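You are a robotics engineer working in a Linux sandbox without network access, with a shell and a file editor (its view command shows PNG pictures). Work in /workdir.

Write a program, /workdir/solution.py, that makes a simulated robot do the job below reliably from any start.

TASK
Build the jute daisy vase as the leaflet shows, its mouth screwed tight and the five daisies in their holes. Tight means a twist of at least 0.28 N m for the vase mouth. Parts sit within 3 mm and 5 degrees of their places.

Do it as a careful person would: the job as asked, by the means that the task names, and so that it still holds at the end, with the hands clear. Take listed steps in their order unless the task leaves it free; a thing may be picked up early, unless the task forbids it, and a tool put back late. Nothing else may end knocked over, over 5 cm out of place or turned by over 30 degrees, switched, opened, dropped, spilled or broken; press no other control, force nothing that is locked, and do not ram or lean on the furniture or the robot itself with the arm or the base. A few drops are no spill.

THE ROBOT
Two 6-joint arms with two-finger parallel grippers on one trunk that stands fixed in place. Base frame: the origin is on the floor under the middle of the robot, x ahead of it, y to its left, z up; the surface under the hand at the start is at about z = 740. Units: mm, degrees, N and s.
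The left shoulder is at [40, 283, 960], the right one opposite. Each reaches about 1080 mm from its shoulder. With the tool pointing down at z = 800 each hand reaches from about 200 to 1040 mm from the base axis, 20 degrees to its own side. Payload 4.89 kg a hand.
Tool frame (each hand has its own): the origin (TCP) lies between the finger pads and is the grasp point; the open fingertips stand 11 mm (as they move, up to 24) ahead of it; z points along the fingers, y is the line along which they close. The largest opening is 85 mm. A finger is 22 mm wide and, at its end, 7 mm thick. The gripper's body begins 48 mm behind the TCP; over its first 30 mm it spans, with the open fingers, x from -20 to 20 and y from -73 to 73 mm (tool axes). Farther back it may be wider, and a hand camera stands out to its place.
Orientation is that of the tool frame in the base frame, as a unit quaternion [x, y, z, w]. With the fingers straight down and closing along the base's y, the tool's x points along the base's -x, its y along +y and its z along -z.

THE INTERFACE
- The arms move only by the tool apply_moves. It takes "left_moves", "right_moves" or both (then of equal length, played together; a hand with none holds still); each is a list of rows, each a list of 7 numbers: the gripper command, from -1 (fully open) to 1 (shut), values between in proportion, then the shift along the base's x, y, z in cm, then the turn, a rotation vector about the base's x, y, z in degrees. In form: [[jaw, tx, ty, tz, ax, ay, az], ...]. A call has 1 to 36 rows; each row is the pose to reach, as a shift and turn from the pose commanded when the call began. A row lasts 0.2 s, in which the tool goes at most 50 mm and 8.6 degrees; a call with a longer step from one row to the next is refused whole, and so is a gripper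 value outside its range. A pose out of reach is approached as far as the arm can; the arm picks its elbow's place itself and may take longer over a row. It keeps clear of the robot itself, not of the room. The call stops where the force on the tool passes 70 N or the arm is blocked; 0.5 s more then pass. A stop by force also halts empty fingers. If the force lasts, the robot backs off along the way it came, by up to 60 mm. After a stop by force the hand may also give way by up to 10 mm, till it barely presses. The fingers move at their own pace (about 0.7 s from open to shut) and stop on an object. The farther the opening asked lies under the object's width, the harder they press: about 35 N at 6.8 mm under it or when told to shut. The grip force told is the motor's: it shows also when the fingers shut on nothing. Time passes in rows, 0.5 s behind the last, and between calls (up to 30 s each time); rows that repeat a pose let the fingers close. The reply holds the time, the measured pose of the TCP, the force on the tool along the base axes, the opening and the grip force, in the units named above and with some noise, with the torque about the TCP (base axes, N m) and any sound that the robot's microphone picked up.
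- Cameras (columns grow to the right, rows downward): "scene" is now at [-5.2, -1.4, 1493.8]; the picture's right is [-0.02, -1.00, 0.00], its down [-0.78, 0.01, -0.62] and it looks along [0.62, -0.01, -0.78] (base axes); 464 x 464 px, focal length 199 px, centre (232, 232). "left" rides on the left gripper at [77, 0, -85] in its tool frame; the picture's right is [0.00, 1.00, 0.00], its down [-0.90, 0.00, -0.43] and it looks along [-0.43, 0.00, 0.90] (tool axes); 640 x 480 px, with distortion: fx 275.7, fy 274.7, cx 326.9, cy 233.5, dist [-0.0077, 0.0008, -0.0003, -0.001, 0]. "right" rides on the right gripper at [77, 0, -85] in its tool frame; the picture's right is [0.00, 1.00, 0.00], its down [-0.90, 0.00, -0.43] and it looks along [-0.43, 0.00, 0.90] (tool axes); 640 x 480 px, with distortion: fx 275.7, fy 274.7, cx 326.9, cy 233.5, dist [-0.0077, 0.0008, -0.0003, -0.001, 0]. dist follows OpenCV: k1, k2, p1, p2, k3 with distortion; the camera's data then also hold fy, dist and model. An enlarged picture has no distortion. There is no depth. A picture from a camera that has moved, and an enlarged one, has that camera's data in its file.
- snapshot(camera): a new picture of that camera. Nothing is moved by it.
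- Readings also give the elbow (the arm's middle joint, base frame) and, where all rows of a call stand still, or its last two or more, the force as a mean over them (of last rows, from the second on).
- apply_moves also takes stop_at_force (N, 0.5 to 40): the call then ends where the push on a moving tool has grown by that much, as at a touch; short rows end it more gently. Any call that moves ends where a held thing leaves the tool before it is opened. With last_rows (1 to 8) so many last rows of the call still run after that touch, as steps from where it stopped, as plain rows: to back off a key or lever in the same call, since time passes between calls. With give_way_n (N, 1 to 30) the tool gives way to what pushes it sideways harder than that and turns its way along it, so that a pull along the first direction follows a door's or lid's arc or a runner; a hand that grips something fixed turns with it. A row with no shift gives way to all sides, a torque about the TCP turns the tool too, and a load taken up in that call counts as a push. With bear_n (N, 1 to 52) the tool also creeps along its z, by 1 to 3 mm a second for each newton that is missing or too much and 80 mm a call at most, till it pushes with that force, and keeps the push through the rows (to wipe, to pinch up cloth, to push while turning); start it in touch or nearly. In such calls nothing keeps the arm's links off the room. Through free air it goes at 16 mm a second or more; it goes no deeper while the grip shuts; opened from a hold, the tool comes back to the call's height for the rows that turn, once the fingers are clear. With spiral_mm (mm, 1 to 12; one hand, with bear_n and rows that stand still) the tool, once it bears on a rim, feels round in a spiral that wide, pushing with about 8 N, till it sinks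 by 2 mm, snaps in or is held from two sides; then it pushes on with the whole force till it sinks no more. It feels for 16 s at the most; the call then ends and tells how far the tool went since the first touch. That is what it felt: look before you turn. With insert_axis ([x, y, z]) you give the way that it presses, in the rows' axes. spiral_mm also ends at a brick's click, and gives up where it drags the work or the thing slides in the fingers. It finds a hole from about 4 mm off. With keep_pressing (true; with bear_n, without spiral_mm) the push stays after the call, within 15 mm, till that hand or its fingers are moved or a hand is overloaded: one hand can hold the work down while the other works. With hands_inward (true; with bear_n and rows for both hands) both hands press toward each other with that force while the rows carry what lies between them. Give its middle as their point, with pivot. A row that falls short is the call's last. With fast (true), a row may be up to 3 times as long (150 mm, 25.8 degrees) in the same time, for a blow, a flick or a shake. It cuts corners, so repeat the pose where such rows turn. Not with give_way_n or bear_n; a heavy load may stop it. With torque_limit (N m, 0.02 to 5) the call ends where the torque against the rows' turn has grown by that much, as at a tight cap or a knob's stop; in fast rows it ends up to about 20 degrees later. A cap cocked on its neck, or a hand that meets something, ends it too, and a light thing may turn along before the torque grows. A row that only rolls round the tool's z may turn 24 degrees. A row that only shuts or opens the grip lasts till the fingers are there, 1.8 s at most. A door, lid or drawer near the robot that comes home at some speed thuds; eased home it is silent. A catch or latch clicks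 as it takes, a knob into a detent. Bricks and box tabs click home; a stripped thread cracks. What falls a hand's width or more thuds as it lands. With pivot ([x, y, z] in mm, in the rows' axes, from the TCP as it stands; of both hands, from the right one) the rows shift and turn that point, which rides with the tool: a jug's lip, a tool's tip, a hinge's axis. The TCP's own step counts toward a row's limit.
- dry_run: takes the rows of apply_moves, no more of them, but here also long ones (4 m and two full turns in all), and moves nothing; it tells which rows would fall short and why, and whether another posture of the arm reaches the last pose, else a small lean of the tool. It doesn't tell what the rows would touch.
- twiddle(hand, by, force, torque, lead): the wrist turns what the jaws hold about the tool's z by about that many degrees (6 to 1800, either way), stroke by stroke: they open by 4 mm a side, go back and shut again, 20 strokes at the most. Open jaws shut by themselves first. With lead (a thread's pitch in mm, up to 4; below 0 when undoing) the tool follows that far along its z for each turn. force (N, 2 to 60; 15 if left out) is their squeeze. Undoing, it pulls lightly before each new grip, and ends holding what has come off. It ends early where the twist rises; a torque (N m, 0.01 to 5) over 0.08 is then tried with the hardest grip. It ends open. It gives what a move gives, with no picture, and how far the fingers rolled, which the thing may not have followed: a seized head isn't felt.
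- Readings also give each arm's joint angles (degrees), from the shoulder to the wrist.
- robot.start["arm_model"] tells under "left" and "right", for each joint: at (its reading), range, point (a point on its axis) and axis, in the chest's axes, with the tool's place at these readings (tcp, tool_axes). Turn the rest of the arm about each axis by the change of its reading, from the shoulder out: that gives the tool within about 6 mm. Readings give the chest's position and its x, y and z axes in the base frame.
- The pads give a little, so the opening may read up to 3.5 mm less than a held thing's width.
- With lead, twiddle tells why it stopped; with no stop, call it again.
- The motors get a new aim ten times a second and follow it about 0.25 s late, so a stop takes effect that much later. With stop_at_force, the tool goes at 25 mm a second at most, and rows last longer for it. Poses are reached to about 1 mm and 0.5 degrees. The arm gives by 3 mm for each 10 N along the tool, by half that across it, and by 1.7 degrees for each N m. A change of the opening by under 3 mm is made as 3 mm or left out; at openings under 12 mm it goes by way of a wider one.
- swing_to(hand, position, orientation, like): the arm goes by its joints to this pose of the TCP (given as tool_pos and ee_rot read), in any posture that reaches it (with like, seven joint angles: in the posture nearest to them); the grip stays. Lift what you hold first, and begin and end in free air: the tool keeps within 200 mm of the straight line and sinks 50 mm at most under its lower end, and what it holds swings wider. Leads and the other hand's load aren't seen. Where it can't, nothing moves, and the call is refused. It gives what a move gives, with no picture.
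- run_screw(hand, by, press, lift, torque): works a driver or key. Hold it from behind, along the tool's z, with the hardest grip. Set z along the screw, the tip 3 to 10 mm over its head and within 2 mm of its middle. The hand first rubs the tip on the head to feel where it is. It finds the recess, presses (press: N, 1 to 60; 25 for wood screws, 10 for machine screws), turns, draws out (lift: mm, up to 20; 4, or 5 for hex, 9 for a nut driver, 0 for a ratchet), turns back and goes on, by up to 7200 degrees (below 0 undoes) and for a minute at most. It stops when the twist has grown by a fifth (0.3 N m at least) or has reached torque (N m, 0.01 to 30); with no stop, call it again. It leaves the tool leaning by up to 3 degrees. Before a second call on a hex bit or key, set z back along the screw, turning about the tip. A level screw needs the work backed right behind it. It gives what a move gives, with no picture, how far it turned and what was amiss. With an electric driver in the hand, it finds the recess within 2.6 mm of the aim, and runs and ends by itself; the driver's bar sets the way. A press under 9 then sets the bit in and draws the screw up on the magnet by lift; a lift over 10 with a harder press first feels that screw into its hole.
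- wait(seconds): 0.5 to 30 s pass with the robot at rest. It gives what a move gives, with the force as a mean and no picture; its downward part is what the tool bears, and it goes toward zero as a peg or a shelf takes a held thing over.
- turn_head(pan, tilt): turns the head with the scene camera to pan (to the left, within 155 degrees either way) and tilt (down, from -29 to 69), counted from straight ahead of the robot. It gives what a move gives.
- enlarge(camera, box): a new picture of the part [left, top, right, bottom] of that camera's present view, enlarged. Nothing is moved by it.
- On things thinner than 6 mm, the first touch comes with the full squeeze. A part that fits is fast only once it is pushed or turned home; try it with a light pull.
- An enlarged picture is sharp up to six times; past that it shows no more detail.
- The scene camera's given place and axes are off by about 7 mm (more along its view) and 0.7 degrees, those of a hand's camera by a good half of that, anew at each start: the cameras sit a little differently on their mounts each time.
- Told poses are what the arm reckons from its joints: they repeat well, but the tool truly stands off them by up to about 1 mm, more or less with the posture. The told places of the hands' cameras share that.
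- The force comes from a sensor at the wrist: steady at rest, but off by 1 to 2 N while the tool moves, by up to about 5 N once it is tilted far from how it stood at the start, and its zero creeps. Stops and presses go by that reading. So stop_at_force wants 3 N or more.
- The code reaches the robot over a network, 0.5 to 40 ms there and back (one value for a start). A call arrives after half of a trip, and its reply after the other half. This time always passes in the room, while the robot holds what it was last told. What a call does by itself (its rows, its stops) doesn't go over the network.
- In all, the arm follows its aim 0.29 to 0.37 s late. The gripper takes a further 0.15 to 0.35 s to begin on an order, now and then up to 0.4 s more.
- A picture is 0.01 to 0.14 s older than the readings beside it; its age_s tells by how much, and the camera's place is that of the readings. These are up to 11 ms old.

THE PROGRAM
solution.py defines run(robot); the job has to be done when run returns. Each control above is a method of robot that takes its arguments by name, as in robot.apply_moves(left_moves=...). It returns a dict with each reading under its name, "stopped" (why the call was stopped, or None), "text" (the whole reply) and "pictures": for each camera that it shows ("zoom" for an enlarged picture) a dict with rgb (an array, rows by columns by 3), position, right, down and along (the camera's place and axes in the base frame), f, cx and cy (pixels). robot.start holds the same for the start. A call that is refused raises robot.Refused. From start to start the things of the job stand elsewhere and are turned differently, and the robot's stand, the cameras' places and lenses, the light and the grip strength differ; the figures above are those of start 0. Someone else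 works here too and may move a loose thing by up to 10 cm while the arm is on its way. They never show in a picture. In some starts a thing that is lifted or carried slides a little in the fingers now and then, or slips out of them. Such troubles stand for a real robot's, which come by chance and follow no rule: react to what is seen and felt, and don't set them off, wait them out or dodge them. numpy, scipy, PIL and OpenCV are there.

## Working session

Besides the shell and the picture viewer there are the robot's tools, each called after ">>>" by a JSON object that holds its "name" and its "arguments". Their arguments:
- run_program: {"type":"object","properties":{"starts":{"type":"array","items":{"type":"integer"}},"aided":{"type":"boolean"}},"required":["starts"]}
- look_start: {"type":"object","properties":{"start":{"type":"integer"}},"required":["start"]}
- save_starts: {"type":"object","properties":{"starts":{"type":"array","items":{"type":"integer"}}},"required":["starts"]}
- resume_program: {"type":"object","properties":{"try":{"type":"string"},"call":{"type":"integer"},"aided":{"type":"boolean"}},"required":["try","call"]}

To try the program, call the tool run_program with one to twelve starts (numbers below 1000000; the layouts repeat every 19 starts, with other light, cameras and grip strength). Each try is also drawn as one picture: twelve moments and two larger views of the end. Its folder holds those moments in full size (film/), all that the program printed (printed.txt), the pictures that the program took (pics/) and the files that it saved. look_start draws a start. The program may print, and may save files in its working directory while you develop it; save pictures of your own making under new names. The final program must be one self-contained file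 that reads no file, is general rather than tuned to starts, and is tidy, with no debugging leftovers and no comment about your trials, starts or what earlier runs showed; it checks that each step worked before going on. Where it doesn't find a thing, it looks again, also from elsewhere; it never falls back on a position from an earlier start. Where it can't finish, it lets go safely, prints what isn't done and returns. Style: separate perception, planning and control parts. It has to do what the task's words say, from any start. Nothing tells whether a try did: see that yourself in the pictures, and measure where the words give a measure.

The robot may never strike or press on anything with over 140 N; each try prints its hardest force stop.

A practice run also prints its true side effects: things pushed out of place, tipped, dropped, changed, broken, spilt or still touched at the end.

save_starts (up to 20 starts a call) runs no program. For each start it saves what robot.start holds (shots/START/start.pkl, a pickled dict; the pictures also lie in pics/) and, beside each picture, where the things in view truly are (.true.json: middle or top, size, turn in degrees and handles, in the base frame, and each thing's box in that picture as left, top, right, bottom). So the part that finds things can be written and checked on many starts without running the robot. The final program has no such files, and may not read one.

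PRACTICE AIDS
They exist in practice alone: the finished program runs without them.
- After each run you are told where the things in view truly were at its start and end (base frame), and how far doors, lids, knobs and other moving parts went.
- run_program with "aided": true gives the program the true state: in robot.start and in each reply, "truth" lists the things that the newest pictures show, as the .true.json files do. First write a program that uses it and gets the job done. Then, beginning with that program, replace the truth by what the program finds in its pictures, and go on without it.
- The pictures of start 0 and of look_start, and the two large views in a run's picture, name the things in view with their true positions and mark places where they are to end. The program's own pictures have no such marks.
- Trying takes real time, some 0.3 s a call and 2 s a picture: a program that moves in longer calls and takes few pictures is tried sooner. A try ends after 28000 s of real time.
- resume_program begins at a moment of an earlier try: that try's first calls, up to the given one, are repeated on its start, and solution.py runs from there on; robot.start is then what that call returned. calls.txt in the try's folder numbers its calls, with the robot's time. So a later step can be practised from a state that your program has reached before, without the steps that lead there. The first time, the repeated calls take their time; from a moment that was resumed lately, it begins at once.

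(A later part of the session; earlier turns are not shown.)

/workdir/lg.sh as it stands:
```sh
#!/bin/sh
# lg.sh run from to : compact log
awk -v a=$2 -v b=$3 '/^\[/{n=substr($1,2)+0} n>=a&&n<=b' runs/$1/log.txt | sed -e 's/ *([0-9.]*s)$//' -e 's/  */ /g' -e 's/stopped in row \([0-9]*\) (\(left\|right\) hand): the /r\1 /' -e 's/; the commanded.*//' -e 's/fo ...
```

```bash
cd /workdir; ./lg.sh 024_start0 23 44 200; echo; ./lg.sh 024_start14 44 140 200 | grep -v "^ " | grep -v -E "plan_move|refit|is_there"
```

```text
[26 61] refit green ring at [570.47 66.33 758.8] tilt 0.4 score 0.87 err [0.47 0.33 0.8] tt 0 yaw -9.0 moved 1.4
[26 61] plan_move green ring side -1 builds True slant 0 lean 0 w 47.0 cost 0.9
[29 65] is_there True 0.92
[30 67] feel False left [-0.01 0.33 -0.54] F [0. 0.2 -0.2] gap 63.1 sq 0.0
[32 71] grip True gap 40.3 of 47.0 squeeze 14.2
[35 75] fit_base right post shift [-0.64 -0.39 0.] score 0.78
[35 75] fit_held green ring at [710.36 83.91 897.97] tilt 1.3 score 0.84 err [1.36 0.91 -1.03] tt 1 yaw -19.0 slid [-0.89 -0.1 1.33] turned [0.11 -0.75 0.]
[37 78] feel False left [-0.18 0.02 -0.14] F [-0.3 0.6 0.] gap 40.3 sq 13.9
[38 78] feel False left [-0.18 0.22 0.13] F [-0.1 0.1 0.1] gap 40.3 sq 14.2
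[39 79] feel False left [0.72 -0.68 0.16] F [-0.2 0.4 0.6] gap 40.3 sq 14.5
[41 82] stop: r3 force
[41 82] feel True left [1.02 -0.58 67.36] F [-0.1 1.2 0.2] gap 42.7 sq 0.0
[44 85] fit_built green ring at [675.01 55.53 786.25] tilt 0.2 score 0.51 err [-1.99 3.53 -87.75] tt 21 yaw -10.0 off [-0.23 0.22 12.25]
[44 85] PRINT green ring: it does not sit in its place; looking again.

[44 93] stop: stopped in row 4 (right hand): it sank and bears again, or is held from two sides
[44 93] >> the right tool went since the first touch: [-0.7, -1.0, -5.2]
[45 94] feel False left [-0.01 -0.14 -0.04] F [0.2 0.5 -0.4] gap 46.8 sq 9.4
[48 97] fit_built green ring at [726.05 -45.49 772.01] tilt 0.2 score 0.95 err [1.05 -0.49 -1.99] tt 0 yaw -176.0 off [0.37 -0.15 -1.99]
[48 97] STEP cream ring
[57 114] feel False left [0.27 0.22 -0.02] F [-0.5 -0.3 0.6] gap 71.2 sq 0.1
[59 117] grip True gap 48.4 of 55.0 squeeze 14.4
[62 122] fit_base left post shift [-1.42 0.47 0.] score 0.51
[62 122] fit_held cream ring at [741.67 -90.05 899.9] tilt 0.0 score 0.90 err [-0.33 -0.05 -0.1] tt 0 yaw -111.0 slid [0.43 0.24 -0.07] turned [-0.18 0.07 0.]
[64 125] feel False left [0.81 0.22 -0.9] F [-0.3 -0.1 0.3] gap 48.4 sq 14.8
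[65 126] feel False left [-0.29 0.12 0.65] F [-0.8 -0.3 0.3] gap 48.4 sq 14.0
[66 127] feel False left [-0.39 0.22 -0.2] F [-0.1 0. 0.5] gap 48.4 sq 14.4
[68 130] stop: r4 force
[68 130] feel True left [0.51 -0.58 65.1] F [-0.2 0.2 1.8] gap 50.8 sq 0.2
[71 133] fit_built cream ring at [724.43 -44.74 797.4] tilt 0.1 score 0.31 err [1.43 1.26 -74.6] tt 12 yaw -112.0 off [0.17 0.14 4.4]
[71 133] PRINT cream ring: it does not sit in its place; looking again.
[72 134] STEP cream ring
[89 162] find_parts 
[106 203] find_parts
[123 235] find_parts 
[132 252] feel False left [0.26 0.03 -0.3] F [-0.4 0.1 0.9] gap 71.2 sq 0.0
[134 256] grip True gap 46.4 of 55.0 squeeze 10.0
[137 260] stop: r5 held thing left the tool
[137 260] >> heard: thud
[138 262] PRINT cream ring: it slipped out of the fingers; looking again.
[139 263] STEP cream ring
```

```bash
cd /workdir && ./lg.sh 024_start2 23 250 170 | grep -v "^ " | grep -v -E "plan_move|refit|is_there|STEP|fit_base|feel False" | cut -c1-175
```

```text
[33 70] grip True gap 40.0 of 47.0 squeeze 17.9
[36 75] fit_held green ring at [817.79 54.54 899.27] tilt 1.5 score 0.82 err [-0.21 -0.46 -0.73] tt 0 yaw -25.0 slid [0.44 0.39 0.3] turned [0.38 -1.41 -0.]
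[46 89] fit_built green ring at [774.01 54.54 777.82] tilt 0.3 score 0.92 err [-0.99 0.54 3.82] tt 0 yaw -29.0 off [-0.01 -0.32 3.82]
[56 102] grip True gap 47.1 of 55.0 squeeze 20.8
[59 106] fit_held cream ring at [814.85 31.91 900.61] tilt 0.4 score 0.91 err [-0.15 -0.09 -0.39] tt 0 yaw 82.0 slid [0.42 0.55 -0.74] turned [0.21 -0.52 -0.]
[68 119] fit_built cream ring at [773.87 54.31 793.25] tilt 0.6 score 0.98 err [-0.13 0.31 0.25] tt 0 yaw 79.0 off [-0.54 -0.21 0.25]
[78 133] grip True gap 50.8 of 59.0 squeeze 24.1
[81 138] fit_held red ring at [820.54 37.26 899.11] tilt 0.4 score 0.92 err [-0.46 -0.74 -0.89] tt 1 yaw -43.0 slid [0.2 -0.55 0.] turned [0.02 -0.2 0.]
[89 148] stop: r4 force
[89 148] feel True left [0.81 0.56 61.41] F [0.1 -0.6 1.8] gap 58.9 sq 20.4
[90 161] stop: stopped in row 4 (left hand): it sank and bears again, or is held from two sides
[90 161] >> the left tool went since the first touch: [-1.5, 0.2, -8.0]
[91 162] stop: r3 force
[91 162] feel True left [-0.59 1.26 51.71] F [-0.2 0.6 0.4] gap 58.3 sq 20.3
[92 167] stop: stopped in row 4 (left hand): it sank and bears again, or is held from two sides
[92 167] >> the left tool went since the first touch: [1.5, -0.1, -9.8]
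[93 168] stop: r3 force
[93 168] feel True left [2.31 0.46 40.51] F [-0.7 -0.4 0.4] gap 58.3 sq 19.4
[94 174] stop: stopped in row 4 (left hand): it sank and bears again, or is held from two sides
[94 174] >> the left tool went since the first touch: [0.4, 0.2, -40.2]
[97 177] fit_built red ring at [774.05 54.39 813.02] tilt 0.3 score 0.83 err [-0.95 -0.61 1.02] tt 0 yaw -41.0 off [-0.03 0.39 1.02]
[107 192] grip True gap 44.0 of 52.0 squeeze 20.7
[110 197] fit_held beige ring at [802.77 18.87 899.23] tilt 1.4 score 0.88 err [-0.23 -0.13 -0.77] tt 1 yaw 179.0 slid [0.37 -0.31 0.19] turned [0.28 -1.15 -0.01]
[116 206] stop: r11 force
[116 206] feel True left [-0.3 -0.44 10.06] F [0.1 0.4 2.6] gap 48.4 sq 0.1
[119 208] fit_built beige ring at [774.3 54.82 832.31] tilt 0.3 score 0.95 err [-0.7 0.82 1.31] tt 0 yaw 172.0 off [-0.02 -0.34 1.31]
[129 223] grip True gap 36.3 of 43.0 squeeze 14.3
[132 227] fit_held purple ring at [814.68 47.75 900.11] tilt 0.4 score 0.89 err [-0.32 -0.25 -0.89] tt 1 yaw -100.0 slid [0.36 0.14 0.21] turned [0.23 -0.02 -0.]
[138 235] stop: r3 force
[138 235] feel True left [-1.22 -0.21 31.11] F [-0.1 0.8 0.2] gap 42.8 sq 15.4
[139 243] stop: stopped in row 4 (left hand): it sank and bears again, or is held from two sides
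[139 243] >> the left tool went since the first touch: [0.4, -0.3, -5.1]
[140 244] stop: r3 force
[140 244] feel True left [-0.02 -0.71 18.91] F [-0.3 0.3 0.7] gap 43.1 sq 20.3
[141 250] stop: stopped in row 4 (left hand): it sank and bears again, or is held from two sides
[141 250] >> the left tool went since the first touch: [0.3, 0.1, -11.6]
[142 252] stop: r2 force
[142 252] feel True left [1.08 -0.31 4.01] F [0.4 0.5 0.9] gap 43.1 sq 21.0
[143 269] >> the left tool went since the first touch: [0.2, 0.4, -2.4]
[146 272] fit_built purple ring at [774.34 54.39 848.35] tilt 0.3 score 0.97 err [0.34 0.39 -1.65] tt 0 yaw -104.0 off [0.04 -0.18 -1.65]
[157 291] grip True gap 60.1 of 59.6 squeeze 33.9
[160 296] fit_held vase mouth at [805.64 16.93 904.35] tilt 0.3 score 0.93 err [-0.36 -0.07 0.35] tt 1 yaw 37.0 slid [0.52 0.21 0.07] turned [0.1 -0.05 0.]
[168 313] grip True gap 60.1 of 59.6 squeeze 35.8
[169 317] screw 324 False roll 162 F [0.7 0.3 -0.2]
[174 331] grip True gap 60.1 of 59.6 squeeze 35.4
[175 335] screw 324 False roll 162 F [0.7 -0.9 -0.4]
[180 349] grip True gap 59.2 of 59.6 squeeze 33.6
[181 354] screw 324 False roll 162 F [1.1 1. 2.3]
[186 368] grip True gap 59.5 of 59.6 squeeze 33.7
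[187 369] screw 58 False roll -104 F [-0.1 0.5 1.9]
[188 377] screw 34 False roll -70 F [2.2 0.5 2.1]
[189 385] screw 34 False roll -37 F [2.7 0.2 0.2]
[190 393] screw 34 False roll -2 F [2.2 -1.7 2.3]
[191 398] stop: r24 torque grew by the amount asked
[191 398] screw 34 True roll 18 F [1.8 1.5 0.2]
[194 402] wind_up 0.84
[195 403] PRINT The mouth is tight: it bore 0.84 N m.
[197 405] fit_built vase mouth at [774.47 54.38 874.57] tilt 0.1 score 0.92 err [-0.53 -0.62 -0.43] tt 0 yaw -33.0 off [0. 0.1 -0.43]
[207 419] grip True gap 50.5 of 50.3 squeeze 33.8
[210 424] fit_held stem block at [826.43 26.41 917.99] tilt 0.4 score 0.93 err [-0.57 -0.59 -0.01] tt 0 yaw 0.0 slid [-0.04 0.25 -0.16] turned [-0.01 0.12 0.03]
[214 429] stop: r4 force
[214 429] feel True left [-0.07 -0.2 2.09] F [0.3 -0.6 0.1] gap 50.5 sq 33.7
[217 432] fit_built stem block at [774.66 54.09 888.8] tilt 0.0 score 0.95 err [-0.34 -0.91 -0.2] tt 0 yaw 0.0 off [0.12 -0.47 -0.2]
[227 446] grip True gap 22.9 of 29.0 squeeze 9.4
[231 456] block_offset right [0.03 -0.19 -0.57]
[231 456] block_offset scene [0.35 -0.35 0.42]
[231 456] fit_held_daisy short red daisy at [773.21 74.66 963.38] tilt 4.2 score 0.72 err [0.3 -0.6 0.44] tt 3 yaw 170.0 slid [-0.86 1.09 1.61] turned [0.12 -4.13 -0.29]
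[234 457] block_offset right [0.18 -0.27 -0.66]
[234 457] block_offset scene [0.37 -0.43 0.43]
[234 457] fit_held_daisy short red daisy at [774.96 73.77 963.52] tilt 0.2 score 0.80 err [-0.03 -0.32 0.52] tt 1 yaw 170.0 slid [0.17 -0.07 -0.1] turned [-0.02 0.25 0.04
[238 459] block_offset right [0.19 -0.26 -0.71]
[238 459] block_offset scene [0.38 -0.34 0.45]
[238 459] fit_held_daisy short red daisy at [773.96 73.77 959.79] tilt 0.3 score 0.81 err [-0.01 -1.09 -0.21] tt 1 yaw 170.0 slid [0.08 -0.06 0.07] turned [0.01 -0.07 -0.
[246 466] block_offset right [0. -0.06 -0.59]
[246 466] block_offset scene [0.36 -0.29 0.43]
[246 466] fit_held_daisy short red daisy at [774.37 70.65 931.85] tilt 3.5 score 0.79 err [-0.4 -1.91 -0.1] tt 1 yaw 170.0 slid [1.53 0.42 -1.95] turned [0.24 -3.12 -0.55
[250 469] block_offset right [-0.03 -0.07 -0.39]
[250 469] block_offset scene [0.31 -0.21 0.38]
[250 469] fit_built short red daisy at [775.13 72.39 931.88] tilt 2.7 score 0.69 err [-0.43 -0.62 -0.09] tt 0 yaw 170.0 off [0.53 -0.9 -2.62]
[250 469] PRINT short red daisy: it does not sit in its place; looking again.
```

```bash
cd /workdir && wc -l src/*.py && cat build.sh res.sh lg.sh
```

```text
   17 src/10_head.py
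   88 src/20_geometry.py
  171 src/22_kit.py
   42 src/24_world.py
  139 src/30_views.py
  145 src/32_edges.py
   65 src/34_fixtures.py
  226 src/36_parts.py
  117 src/38_close.py
  143 src/50_motion.py
  195 src/52_grasps.py
  150 src/60_control.py
  371 src/70_job.py
 1869 total
#!/bin/sh
cd /workdir && cat src/*.py "$@" > solution.py && python3 -c "import ast;ast.parse(open('solution.py').read())" && wc -l solution.py
#!/bin/sh
# res.sh runs/NNN_startS CALL : dev build that resumes from the state saved at that call
cd /workdir && ./build.sh exp/log.py $3 && python3 -c "
import base64,sys
print('\n_RESUME = (%d, %r)' % ($2, base64.b64encode(open('$1/s%03d.pkl' % $2,'rb').read())))" >> solution.py
#!/bin/sh
# lg.sh run from to : compact log
awk -v a=$2 -v b=$3 '/^\[/{n=substr($1,2)+0} n>=a&&n<=b' runs/$1/log.txt | sed -e 's/ *([0-9.]*s)$//' -e 's/  */ /g' -e 's/stopped in row \([0-9]*\) (\(left\|right\) hand): the /r\1 /' -e 's/; the commanded.*//' -e 's/force on the tool changed by as much as was asked/force/' -e 's/true tilt/tt/' -e 's/\[ /[/g' -e 's/ \]/]/g' | cut -c1-${4:-210}
```

```bash
cd /workdir && cat src/10_head.py src/20_geometry.py src/22_kit.py src/24_world.py
```

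```text
"""Builds the jute daisy vase: five rings, the screwed mouth, the stem block and five daisies.

Parts of this file: kit and geometry, perception, planning, control, and the job itself.
Lengths are in mm and angles in degrees; poses are in the base frame unless said otherwise.
"""
from collections import Counter
from copy import copy
from dataclasses import dataclass, field, replace
from functools import lru_cache
from itertools import combinations, product

import cv2
import numpy as np
from scipy import ndimage
from scipy.optimize import least_squares
from scipy.spatial.transform import Rotation

# ======================================================================================
# Geometry
# ======================================================================================

X, Y, Z = np.eye(3)


def unit(v):
    v = np.asarray(v, float)
    return v / np.linalg.norm(v, axis=-1, keepdims=True)


def norm(v):
    return np.linalg.norm(v, axis=-1)


def angle_between(a, b):
    return np.degrees(np.arccos(np.clip(np.sum(unit(a) * unit(b), -1), -1, 1)))


def signed_angle(a, b, axis):
    return np.degrees(np.arctan2(np.cross(a, b) @ axis, a @ b - (a @ axis) * (b @ axis)))


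def heading(degrees):
    return np.array([np.cos(np.radians(degrees)), np.sin(np.radians(degrees)), 0.0])


def turn(axis, degrees):
    return cv2.Rodrigues(unit(axis) * np.radians(degrees))[0]


def turn_onto(a, b):
    """The least rotation that takes direction a to direction b."""
    axis = np.cross(a, b)
    return turn(axis, angle_between(a, b)) if norm(axis) > 1e-9 else np.eye(3)


def rotation_vector(rot):
    return np.degrees(Rotation.from_matrix(rot).as_rotvec())


def frame(z, x=None):
    """Axes with the given z, and with x as near to the given one as can be."""
    z = unit(z)
    x = np.asarray(x, float) if x is not None else X if abs(z[0]) < 0.8 else Y
    x = unit(x - z * (x @ z))
    return np.column_stack([x, np.cross(z, x), z])


def at_height(point, z):
    return np.array([point[0], point[1], z])


class Pose:
    """A rigid placement. Calling it takes points from its own frame to the outer one."""

    def __init__(self, pos=(0, 0, 0), rot=np.eye(3)):
        self.pos, self.rot = np.array(pos, float), np.array(rot, float)

    def __call__(self, points):
        return np.asarray(points, float) @ self.rot.T + self.pos

    def __matmul__(self, other):
        return Pose(self(other.pos), self.rot @ other.rot)

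    def local(self, points):
        return (np.asarray(points, float) - self.pos) @ self.rot

    def inverse(self):
        return Pose(-self.pos @ self.rot, self.rot.T)

    def shifted(self, by):
        return Pose(self.pos + by, self.rot)

    def turned(self, rot, about):
        return Pose(about + rot @ (self.pos - about), rot @ self.rot)

    @property
    def axis(self):
        return self.rot[:, 2]


def small_pose(v):
    """A pose from three shifts and three turns."""
    return Pose(v[:3], cv2.Rodrigues(np.radians(np.asarray(v[3:6], float)))[0])


@dataclass(frozen=True)
class Cylinder:
    """A cylinder along z, in the frame of the thing that it belongs to."""
    low: float
    high: float
    radius: float
    bevel: float = 0.0
    x: float = 0.0
    y: float = 0.0

    def distance(self, p):
        out = np.hypot(p[..., 0] - self.x, p[..., 1] - self.y) - self.radius
        return corner_distance(np.stack([out, np.maximum(self.low - p[..., 2], p[..., 2] - self.high)], -1))

    def surface(self, spacing=6.0):
        heights = np.linspace(self.low, self.high, int((self.high - self.low) / spacing) + 2)
        around = np.linspace(0, 360, max(4, int(2 * np.pi * self.radius / spacing)), endpoint=False)
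        return np.array([self.radius * heading(a) + [self.x, self.y, z] for a in around for z in heights])


@dataclass(frozen=True)
class Box:
    """A box along the axes of the thing that it belongs to, between two corners."""
    low: tuple
    high: tuple

    def distance(self, p):
        return corner_distance(np.maximum(np.subtract(self.low, p), np.subtract(p, self.high)))

    def surface(self, spacing=np.inf):
        """Points along the twelve edges."""
        ticks = [np.linspace(a, b, int((b - a) / spacing) + 2) for a, b in zip(self.low, self.high)]
        points = np.array(list(product(*ticks)))
        return points[np.sum((points == self.low) | (points == self.high), 1) >= 2]


def corner_distance(beyond):
    return norm(np.maximum(beyond, 0)) + np.minimum(beyond.max(-1), 0)


# ======================================================================================
# The kit and the robot's hand
# ======================================================================================

TABLE_Z = 740.0
BOARD_Z = TABLE_Z + 9


@dataclass(frozen=True)
class Kind:
    """A kind of part. Its z points up once it is built in; the first body is the one to grip."""
    name: str
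    shape: str
    tint: tuple          # log red/green, log blue/green and log brightness, against the board's
    bodies: tuple
    bores: tuple = ()

    @property
    def radius(self):
        return self.bodies[0].radius

    @property
    def soft(self):
        """Whether it gives between the fingers."""
        return self.shape in ("ring", "daisy")

    @property
    def pinch(self):
        """How far under its width the fingers are to shut."""
        return {"ring": 0.44 * self.radius, "daisy": 8.5}.get(self.shape, 10.0)

    @property
    def top(self):
        return max(body.high for body in self.bodies)

    @property
    def bottom(self):
        return min(body.low for body in self.bodies)


def ring(name, diameter, tint):
    return Kind(f"{name} ring", "ring", tint, (Cylinder(-9.5, 9.5, diameter / 2, 2.3),), (Cylinder(-9.5, 9.5, 14.65),))


def daisy(name, diameter, length, tint):
    return Kind(f"{name} daisy", "daisy", tint,
                (Cylinder(-4.5, 4.5, diameter / 2, 0.7), Cylinder(4.5 - length, -4.5, 2.3)))


HOLE_DEPTH = 20.0
HOLES = {"middle": (0, 0), "far": (19.2, 0), "near": (-19.2, 0), "left": (0, 19.2), "right": (0, -19.2)}
RINGS = (ring("green", 47, (-0.05, -0.56, 0.03)), ring("cream", 55, (0.23, -0.25, 0.60)),
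         ring("red", 59, (0.98, -0.25, -0.13)), ring("beige", 52, (0.34, -0.39, 0.32)),
         ring("purple", 43, (0.32, 0.09, 0.24)))
MOUTH = Kind("vase mouth", "mouth", (0.41, -0.44, 0.04), (Cylinder(-3, 15, 29.8, 1.0), Cylinder(-15, -3, 20)),
             (Cylinder(1, 15, 26.05), Cylinder(-15, 1, 14.6)))
BLOCK = Kind("stem block", "block", (0.30, -0.45, 0.52), (Cylinder(-13, 13, 25.15),),
             tuple(Cylinder(13 - HOLE_DEPTH, 13, 2.83, 0, *at) for at in HOLES.values()))
SHORT = daisy("short red", 29, 57, (1.02, -0.24, -0.40))
MIDDLING = daisy("middling white", 29, 79, (0.22, -0.21, 0.30))
TALL = daisy("tall pink", 42, 103, (0.64, -0.08, 0.00))
POST = Kind("post", "post", (0.17, -0.22, 0.74), (Cylinder(-15, -2.5, 13.5), Cylinder(-2.5, 0, 11)))
ROUND_KINDS = (*RINGS, MOUTH, BLOCK)
DAISY_KINDS = (SHORT, MIDDLING, TALL)
THREAD_LENGTH, THREAD_PITCH = 9.0, 3.0

# The board's frame lies in the middle of its top, the leaflet's in the middle of its lower edge.
BOARD = Box((-110, -330, -9), (110, 330, 0))
NEST = Box((-53, -53, 0), (53, 53, 16))
RACK = Box((43, -313, 0), (65, -87, 24))
RACK_HOLES = [(54, -200 + 48 * k) for k in range(-2, 3)]
RACK_HOLE_DEPTH = 22.0
POST_HEIGHT = 126.0
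LEAFLET = Box((0, -210, 0), (100, 210, 282))
LEAFLET_LEAN = 20.0
WALL_BEHIND_LEAFLET = 140.0


@dataclass(eq=False)
class Part:
    kind: Kind
    pose: Pose
    score: float = 0.0

    def distance(self, points):
        local = self.pose.local(points)
        return np.min([body.distance(local) for body in self.kind.bodies], 0)

    def hulls(self, grow=0.0):
        return [self.pose(Cylinder(b.low - grow, b.high + grow, b.radius + grow).surface()) for b in self.kind.bodies]


@dataclass(frozen=True)
class Step:
    """One part of the leaflet: what it is put on, and where it then sits in that thing's frame."""
    kind: Kind
    base: Kind
    places: tuple


def daisy_step(kind, *holes):
    return Step(kind, BLOCK, tuple((*HOLES[hole], BLOCK.bores[0].low - kind.bottom) for hole in holes))


STEPS = (*(Step(kind, POST, ((0, 0, -101 + 19 * k),)) for k, kind in enumerate(RINGS)),
         Step(MOUTH, POST, ((0, 0, THREAD_LENGTH),)), Step(BLOCK, MOUTH, ((0, 0, 14),)),
         *[daisy_step(SHORT, "left", "right")] * 2, *[daisy_step(MIDDLING, "far", "near")] * 2,
         daisy_step(TALL, "middle"))


MAX_GAP = 85.0


def tip_ahead(gap):
    """How far the fingertips stand ahead of the TCP at this opening."""
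    return np.sqrt(57.15 ** 2 - (gap / 2 - 4.9) ** 2) - 32.0


def finger_boxes(gap):
    """The two fingers in the tool frame, from their tips back."""
    y, z = gap / 2, tip_ahead(gap)
    steps = ((11, 7, 0, 6), (11, 13, 6, 28), (14, 22, 28, 40), (19, 32, 40, 62))
    return [Box((-x, min(s * y, s * (y + thick)), z - back), (x, max(s * y, s * (y + thick)), z - front))
            for x, thick, front, back in steps for s in (1, -1)]


HAND_BOXES = (Box((-20, -24, -70), (20, 24, -48)), Box((-20, -68, -90), (20, 68, -55)),
              Box((-37, -37, -160), (37, 37, -90)), Box((-54, -16, -122), (-31, 16, -80)),
              Box((64, -23, -116), (98, 23, -81)))


@dataclass(eq=False)
class World:
    """What the robot knows of the table: the fixtures, the loose parts and the parts built in."""
    board: Pose
    post: Part
    leaflet: Pose = None
    loose: list = field(default_factory=list)
    built: list = field(default_factory=list)

    def steps_left(self):
        steps = list(STEPS)
        for part in self.built:
            steps.remove(next(step for step in steps if step.kind is part.kind))
        return steps

    def base_of(self, step):
        return next(part for part in [self.post, *self.built] if part.kind is step.base)

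    def vase_top(self):
        return max(part.pose.pos[2] + part.kind.top for part in [self.post, *self.built])

    def fixture_distances(self, points):
        local = self.board.local(points)
        distances = [np.minimum(points[..., 2] - TABLE_Z, BOARD.distance(local)), NEST.distance(local),
                     RACK.distance(local), Cylinder(-POST_HEIGHT, 0, 14).distance(self.post.pose.local(points))]
        if self.leaflet is not None:
            face = self.leaflet @ Pose(rot=turn(Y, LEAFLET_LEAN))
            distances += [LEAFLET.distance(face.local(points)), WALL_BEHIND_LEAFLET - self.leaflet.local(points)[..., 0]]
        return distances

    def distances(self, points, without=()):
        """How far the points are from each thing; parts that are far from all of them are left out."""
        flat = points.reshape(-1, 3)
        around = Box(flat.min(0, initial=np.inf), flat.max(0, initial=-np.inf))
        near = [part for part in self.loose + self.built if part not in without
                and around.distance(part.pose.pos) < 30 + max(part.kind.radius + 5, -part.kind.bottom)]
        return np.array(self.fixture_distances(points) + [part.distance(points) for part in near])

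    def distance(self, points, without=()):
        return self.distances(points, without).min(0)
```

```bash
cd /workdir && cat src/70_job.py
```

```text
# ======================================================================================
# The job
# ======================================================================================

TIGHT = 0.28            # N m, as the task asks
TIGHTEN_TO = 0.7        # the mouth rubs on the rings before it is home, so the twist is taken well past that
ATTEMPTS = 3            # for each part


class Job:
    def __init__(self, robot):
        self.troubles = (Trouble, robot.Refused)
        self.arms = {side: Arm(robot, side) for side in (LEFT, RIGHT)}
        self.head = Head(robot)
        self.world = None
        self.side = LEFT    # of the arm that was last at work
        self.stale = False  # whether the loose parts may have moved since they were listed

    # ---- getting about ----

    def travel(self, arm, goal):
        gap = arm.gap if arm.held else max(arm.gap, arm.asked_gap)
        rows = route(self.world, arm.side, arm.pose, goal, gap, arm.held)
        if rows is None:
            raise Trouble("there is no free way")
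        if arm.play(rows + rows[-1:]):
            raise Trouble("the arm was stopped on its way")

    def park(self, arm):
        place = Pose([440, 530 * arm.side, 1050], DOWN)
        if norm(arm.pose.pos - place.pos) < 20:
            return
        if self.world is None:
            arm.move(place)
        else:
            self.travel(arm, place)

    def use(self, side):
        self.park(self.arms[-side])
        self.side = side
        return self.arms[side]

    def back_off(self, arm):
        """Draws an empty hand back along its fingers, then any hand up till it and its load are clear."""
        if arm.held is None:
            arm.move(arm.pose @ Pose(-APPROACH * Z), 20.0)
        options = [arm.pose.shifted(lift * Z) for lift in range(0, 181, 10)]
        free = clearances(self.world, Posture(arm.side, options), arm.gap, load=arm.held).min(1) > 12
        if not free[0]:
            arm.move(options[np.argmax(free) if free.any() else 5], 20.0)

    # ---- looking round ----

    def sweep(self, shift=(0, 0)):
        """Pictures of the table from both hands; the pattern may be shifted ahead and outward."""
        views = []
        for side in (self.side, -self.side):
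            arm = self.use(side)
            arm.asked_gap = MAX_GAP
            for pose in survey_poses(side, self.world.board([shift[0], side * shift[1], 0])):
                pose = nearest_free(self.world, side, pose, MAX_GAP)
                if pose is not None:
                    self.travel(arm, pose)
                    views.append(arm.look())
        return views

    def take_stock(self):
        """Finds the board, the post, the leaflet and the parts, and calibrates the cameras on the way."""
        for arm in self.arms.values():
            self.park(arm)
        table = Box((450, -520, TABLE_Z), (950, 520, TABLE_Z)).surface()
        for points in (table, table * [1.2, 2, 1]):
            overview = self.head.look(points)
            board = find_board([overview], (700, 0), (320, 400), range(-30, 31, 5))
            if board is not None:
                break
        else:
            raise Unfinished("the board is not in sight")
        self.world = World(board, Part(POST, board.shifted(POST_HEIGHT * Z)))
        views = self.sweep()
        calibrate(views, board(plane_grid([30, 0, 6], (230, 480), 0.8)))
        for arm in self.arms.values():
            refine_by_fingers(arm.camera, [view for view in views if view.camera is arm.camera])
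        for view in views:
            view.pose = view.told @ view.camera.correction
        yaw = signed_angle(X, board.rot[:, 0], Z)
        board = fit_board(views, find_board(views, board.pos, (50, 50), yaw + np.arange(-6, 7, 2)) or board)
        align_scene_camera(overview, board)
        for camera in (self.head.camera, *(arm.camera for arm in self.arms.values())):
            measure_blue(camera, [view for view in (overview, *views) if view.camera is camera], board)
        post = fit_part(views, POST, board.shifted(POST_HEIGHT * Z), [2, 2, 0, 0, 0, 0], (4, 3, 2, 1))
        self.world = World(board, post)
        self.list_parts(views)

    def list_parts(self, views):
        world = self.world
        world.leaflet = find_leaflet(views, world.board) or world.leaflet
        wanted = [step.kind for step in world.steps_left()]
        world.loose = find_parts(views, world, wanted, world.board([10, 0, 0]), (210, 500))
        self.stale = False

    def search(self, kind):
        """Looks over the table again, and farther out as long as no part of this kind shows."""
        world = self.world
        self.list_parts(self.sweep())
        for shift in ((-200, 0), (60, 40), (-30, 260), (-220, 260)):
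            if any(part.kind is kind for part in world.loose):
                return
            centre, reach = world.board([shift[0], 0, 0]), (220, 500 + shift[1])
            world.loose += find_parts(self.sweep(shift), world, [kind], centre, reach)

    def look_from_two_sides(self, arm, part, tool):
        """Two pictures of a part, from near a tool pose."""
        kind = part.kind
        arm.asked_gap = MAX_GAP
        poses = look_poses(self.world, arm.side, tool, part.pose((kind.top + kind.bottom) / 2 * Z), MAX_GAP)
        if poses is None:
            raise Trouble("there is no room to look at it")
        views = []
        for pose in sorted(poses, key=lambda p: norm(p.pos - arm.pose.pos)):
            self.travel(arm, pose)
            views.append(arm.look(np.vstack(part.hulls(30))))
        return views

    def look_at_daisy(self, arm, daisy):
        """Pictures of a daisy over the block from the hand and from the head, both set right by the block."""
        world = self.world
        block = next(part for part in world.built if part.kind is BLOCK)
        points = np.vstack([*daisy.hulls(10), *block.hulls(10)])
        views = [arm.look(points), self.head.look(points)]
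        views[1].hide_hand(arm.pose, arm.gap)
        others = [part for part in world.built if part.kind.shape == "daisy" and part is not daisy]
        views = without(views, [hull for part in others for hull in part.hulls(1)])
        for view, bare in zip(views, without(views, daisy.hulls(1.5))):
            view.pose = view.pose.shifted(-block_offset(bare, block))
        return views

    # ---- picking up and putting down ----

    def choose_move(self, step):
        """The part to take next and how: one of the step's kind, or else one that lies in its way."""
        world, sides = self.world, [self.side, -self.side]
        if self.stale or not any(part.kind is step.kind for part in world.loose):
            self.search(step.kind)
        wanted = [part for part in world.loose if part.kind is step.kind]
        if not wanted:
            raise Unfinished(f"no {step.kind.name} is to be found")
        plans = [(part, plan) for part in wanted for plan in [plan_move(world, step, part, sides)] if plan]
        if plans:
            return min(plans, key=lambda pair: pair[1].grasp.cost + 10 * (not pair[1].builds))
        points = np.vstack(wanted[0].hulls())
        for part in sorted(world.loose, key=lambda other: other.distance(points).min())[1:3]:
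            plan = plan_move(world, None, part, sides)
            if plan:
                return part, plan
        raise Trouble("there is no room to grasp it")

    def pick(self, arm, part, grasp):
        arm.asked_gap = grasp.opening
        self.travel(arm, grasp.tool @ Pose(-APPROACH * Z))
        arm.set_gap(grasp.opening)
        if not is_there(arm.look(np.vstack(part.hulls(20))), part):
            raise Trouble("it has been moved")
        touched = arm.feel(grasp.tool, 7.0)
        if touched and norm(arm.pose.pos - grasp.tool.pos) > 2.5:
            raise Trouble("the fingers met something on their way")
        if not arm.grip(grasp.width, part.kind.pinch):
            arm.set_gap(grasp.opening)
            raise Trouble("the fingers did not close on it")
        arm.held = Part(part.kind, arm.pose.inverse() @ part.pose)
        self.world.loose.remove(part)
        arm.move(arm.pose.shifted(30 * Z), 10.0)
        self.back_off(arm)

    def put_down(self, arm):
        """Lays the held part on a free spot."""
        held = arm.held
        goal = rest_pose(self.world, arm.side, held, arm.gap)
        if goal is None:
            raise Trouble("there is no free spot to put it down")
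        tool = goal @ held.pose.inverse()
        self.travel(arm, tool.shifted(25 * Z))
        arm.feel(tool, 4.0)
        arm.release(10)
        self.world.loose.append(Part(held.kind, goal))
        self.back_off(arm)

    # ---- building in ----

    def measure(self, arm, base):
        """Sees how the held part sits in the fingers, against the thing that it goes on.

        Returns how far the part's lower end was from where it was thought to be.
        """
        held = arm.held
        expected = Part(held.kind, arm.pose @ held.pose)
        if held.kind.shape == "daisy":
            sunk = max(base.pose(BLOCK.top * Z)[2] - expected.pose(held.kind.bottom * Z)[2], 0)
            seen = fit_held_daisy(self.look_at_daisy(arm, expected), held, arm.pose, arm.gap, sunk)
        else:
            view = arm.look(np.vstack([*expected.hulls(8), base.hulls(6)[0]]))
            found = fit_base(without([view], expected.hulls(1.5))[0], base)
            base.pose = found.pose if found.score > 0.3 else base.pose
            seen = fit_held([view], held, arm.pose, arm.gap)
        if seen.score < SURE:
            raise Trouble("it can't be made out in the fingers")
        held.pose = arm.pose.inverse() @ seen.pose
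        return norm(seen.pose(held.kind.bottom * Z) - expected.pose(held.kind.bottom * Z))

    def line_up(self, arm, step):
        """Brings the held part just over its way in. Returns its seat."""
        world, kind, base = self.world, step.kind, self.world.base_of(step)
        for _ in range(3):
            seat = seat_spin(world, arm.side, arm.held, arm.gap, free_seat(world, step, arm.side), arm.roll)
            if seat is None:
                raise Trouble("it sits askew in the fingers")
            place, tool = base.pose.inverse() @ seat, seat @ arm.held.pose.inverse()
            self.travel(arm, tool.shifted(hover_shift(world, kind, seat, tool)))
            if self.measure(arm, base) < 5:
                break
        entry = base.pose @ place.shifted((base.kind.top + 5 - place.pos[2] - kind.bottom) * Z)
        tool = entry @ arm.held.pose.inverse()
        arm.move(Pose(at_height(tool.pos, arm.pose.pos[2]), tool.rot), 15.0)
        arm.feel(tool, 5.0)
        if kind.shape == "daisy":
            self.measure(arm, base)
            arm.move(entry @ arm.held.pose.inverse())
        return base.pose @ place

    def slide_down(self, arm, seat):
        """Eases the grip on a ring till it is round again, and takes it down the post as far as the hand can follow."""
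        ring, tool = arm.held.kind, seat @ arm.held.pose.inverse()
        arm.creep(tool.shifted((self.world.post.pose.pos[2] - 1 - seat.pos[2] - ring.bottom) * Z), 6.0, 2)
        arm.held = None
        arm.set_gap(0.953 * 2 * ring.radius - 1.8)
        low = tool.shifted(lowest_stand(self.world, arm.side, tool, 2 * ring.radius + 8) * Z)
        for _ in range(3):
            arm.feel(low, 6.0)
            if arm.pose.pos[2] < low.pos[2] + 1.5 or not arm.grips():
                break
            arm.play([arm.pose] * 4, bear_n=6, spiral_mm=2, insert_axis=[0, 0, -1])
        arm.set_gap(2 * ring.radius + 8)
        return True

    def set_on(self, arm, seat):
        """Sets the mouth or the block into its seat. Tells whether it got there."""
        tool = seat @ arm.held.pose.inverse()
        arm.creep(arm.pose.shifted(-4 * Z), 6.0, 1)
        for _ in range(2):
            arm.feel(tool.shifted(-2.5 * Z), 6.0)
            if arm.pose.pos[2] < tool.pos[2] + 1.5:
                arm.release(10)
                return True
            arm.play([arm.pose] * 4, bear_n=8, spiral_mm=3, insert_axis=[0, 0, -1])
            tool = Pose(at_height(arm.pose.pos, tool.pos[2]), tool.rot)
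        return False

    def plant(self, arm, seat):
        """Lowers a daisy's stem into its hole. Tells whether it got there."""
        tool = seat @ arm.held.pose.inverse()
        if not arm.creep(tool.shifted((HOLE_DEPTH - 4) * Z), 4.0, 4):
            arm.feel(tool.shifted(-2 * Z), 4.0)
        if arm.pose.pos[2] > tool.pos[2] + 3:
            return False
        if self.measure(arm, next(part for part in self.world.built if part.kind is BLOCK)) > 6:
            return False
        arm.release(7)
        return True

    def insert(self, arm, step):
        seat_it = {"ring": self.slide_down, "daisy": self.plant}.get(step.kind.shape, self.set_on)
        for _ in range(4):
            if seat_it(arm, self.line_up(arm, step)):
                return
            arm.move(arm.pose.shifted(8 * Z), 4.0)
            self.back_off(arm)
        raise Trouble("it does not go in")

    def tighten(self, arm, height):
        """Screws the mouth down stroke by stroke from a height on its thread, till it bears the twist."""
        cup, post = MOUTH.bodies[0], self.world.post.pose
        width = 2 * cup.radius
        grip = post(((cup.low + cup.high) / 2 - TIP_DEPTHS["mouth"][0] + tip_ahead(width)) * Z)
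        left, borne = (height - post.pos[2]) / THREAD_PITCH * 360, 0.0
        arm.asked_gap = width + 10
        while borne < TIGHTEN_TO and left > -500:
            level = Pose(grip + max(left, 0) / 360 * THREAD_PITCH * Z, turn_onto(arm.pose.axis, -Z) @ arm.pose.rot)
            arm.move(level @ Pose(rot=turn(Z, -arm.roll - STROKE_END)), 20.0)
            if not arm.grip(width, MOUTH.pinch):
                arm.release(20)
                raise Trouble("the fingers did not close on it")
            stroke = min(left - 50, 2 * STROKE_END)
            if stroke < 5 or arm.screw(stroke, 20.0, TIGHT) or stroke < 2 * STROKE_END:
                borne = max(borne, arm.wind_up(TIGHTEN_TO))
            left -= max(arm.roll + STROKE_END, 60)
            arm.release(10)
        if borne < TIGHT + 0.05:
            raise Trouble("it does not get tight")
        print(f"The mouth is tight: it bore {borne:.2f} N m.")

    def confirm(self, arm, step, views=None):
        """Looks whether the step's part sits in its seat, and if so counts it as built in."""
        world, kind = self.world, step.kind
        seat = free_seat(world, step, arm.side).shifted(-THREAD_LENGTH * (kind is MOUTH) * Z)
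        if kind.shape == "daisy":
            views = self.look_at_daisy(arm, Part(kind, seat))
        else:
            views = [arm.look(np.vstack(Part(kind, seat).hulls(20)))]
        if kind.shape == "ring":
            views = without(views, [seat(Cylinder(kind.top + 9, world.post.pose.pos[2] - seat.pos[2], 14.5).surface())])
        seen = fit_built(views, kind, seat)
        if seen.score < 0.35 or abs(seen.pose.pos[2] - seat.pos[2]) > (6 if kind.shape == "ring" else 2.5):
            raise Trouble("it does not sit in its place")
        rot = seen.pose.rot if kind.shape == "daisy" else frame(Z, seen.pose.rot[:, 0])
        world.built.append(Part(kind, Pose(at_height(seen.pose.pos, seat.pos[2]), rot)))

    def advance(self, step):
        """Takes one part and builds it in, or moves it to a better spot."""
        part, plan = self.choose_move(step)
        arm = self.use(plan.grasp.side)
        seen = refit(self.look_from_two_sides(arm, part, plan.grasp.tool), part)
        if seen.score < SURE:
            raise Trouble("it is not where it was")
        part.pose = seen.pose
        plan = plan_move(self.world, step if part.kind is step.kind else None, part, [arm.side], plan.grasp.tool)
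        if plan is None:
            return
        self.pick(arm, part, plan.grasp)
        if not plan.builds:
            self.put_down(arm)
            return
        self.insert(arm, step)
        if step.kind is MOUTH:
            self.tighten(arm, self.world.post.pose.pos[2] + THREAD_LENGTH)
        self.back_off(arm)
        self.confirm(arm, step)

    def let_go(self):
        """Puts down what a hand holds and draws it clear."""
        arm = self.arms[self.side]
        self.back_off(arm)
        if arm.held is not None:
            self.put_down(arm)

    def build(self):
        self.take_stock()
        tries = Counter()
        while self.world.steps_left():
            step = self.world.steps_left()[0]
            tries[step.kind] += 1
            if tries[step.kind] > ATTEMPTS * STEPS.count(step):
                raise Unfinished(f"the {step.kind.name} could not be built in")
            try:
                if self.stale:
                    self.let_go()
                self.advance(step)
            except self.troubles as trouble:
                print(f"{step.kind.name}: {trouble}; looking again.")
                self.stale = True


def run(robot):
    job = Job(robot)
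    try:
        job.build()
        print("The vase is built.")
    except Unfinished as reason:
        print(f"Not done: {reason}.")
        job.let_go()
    for arm in job.arms.values():
        job.park(arm)
```

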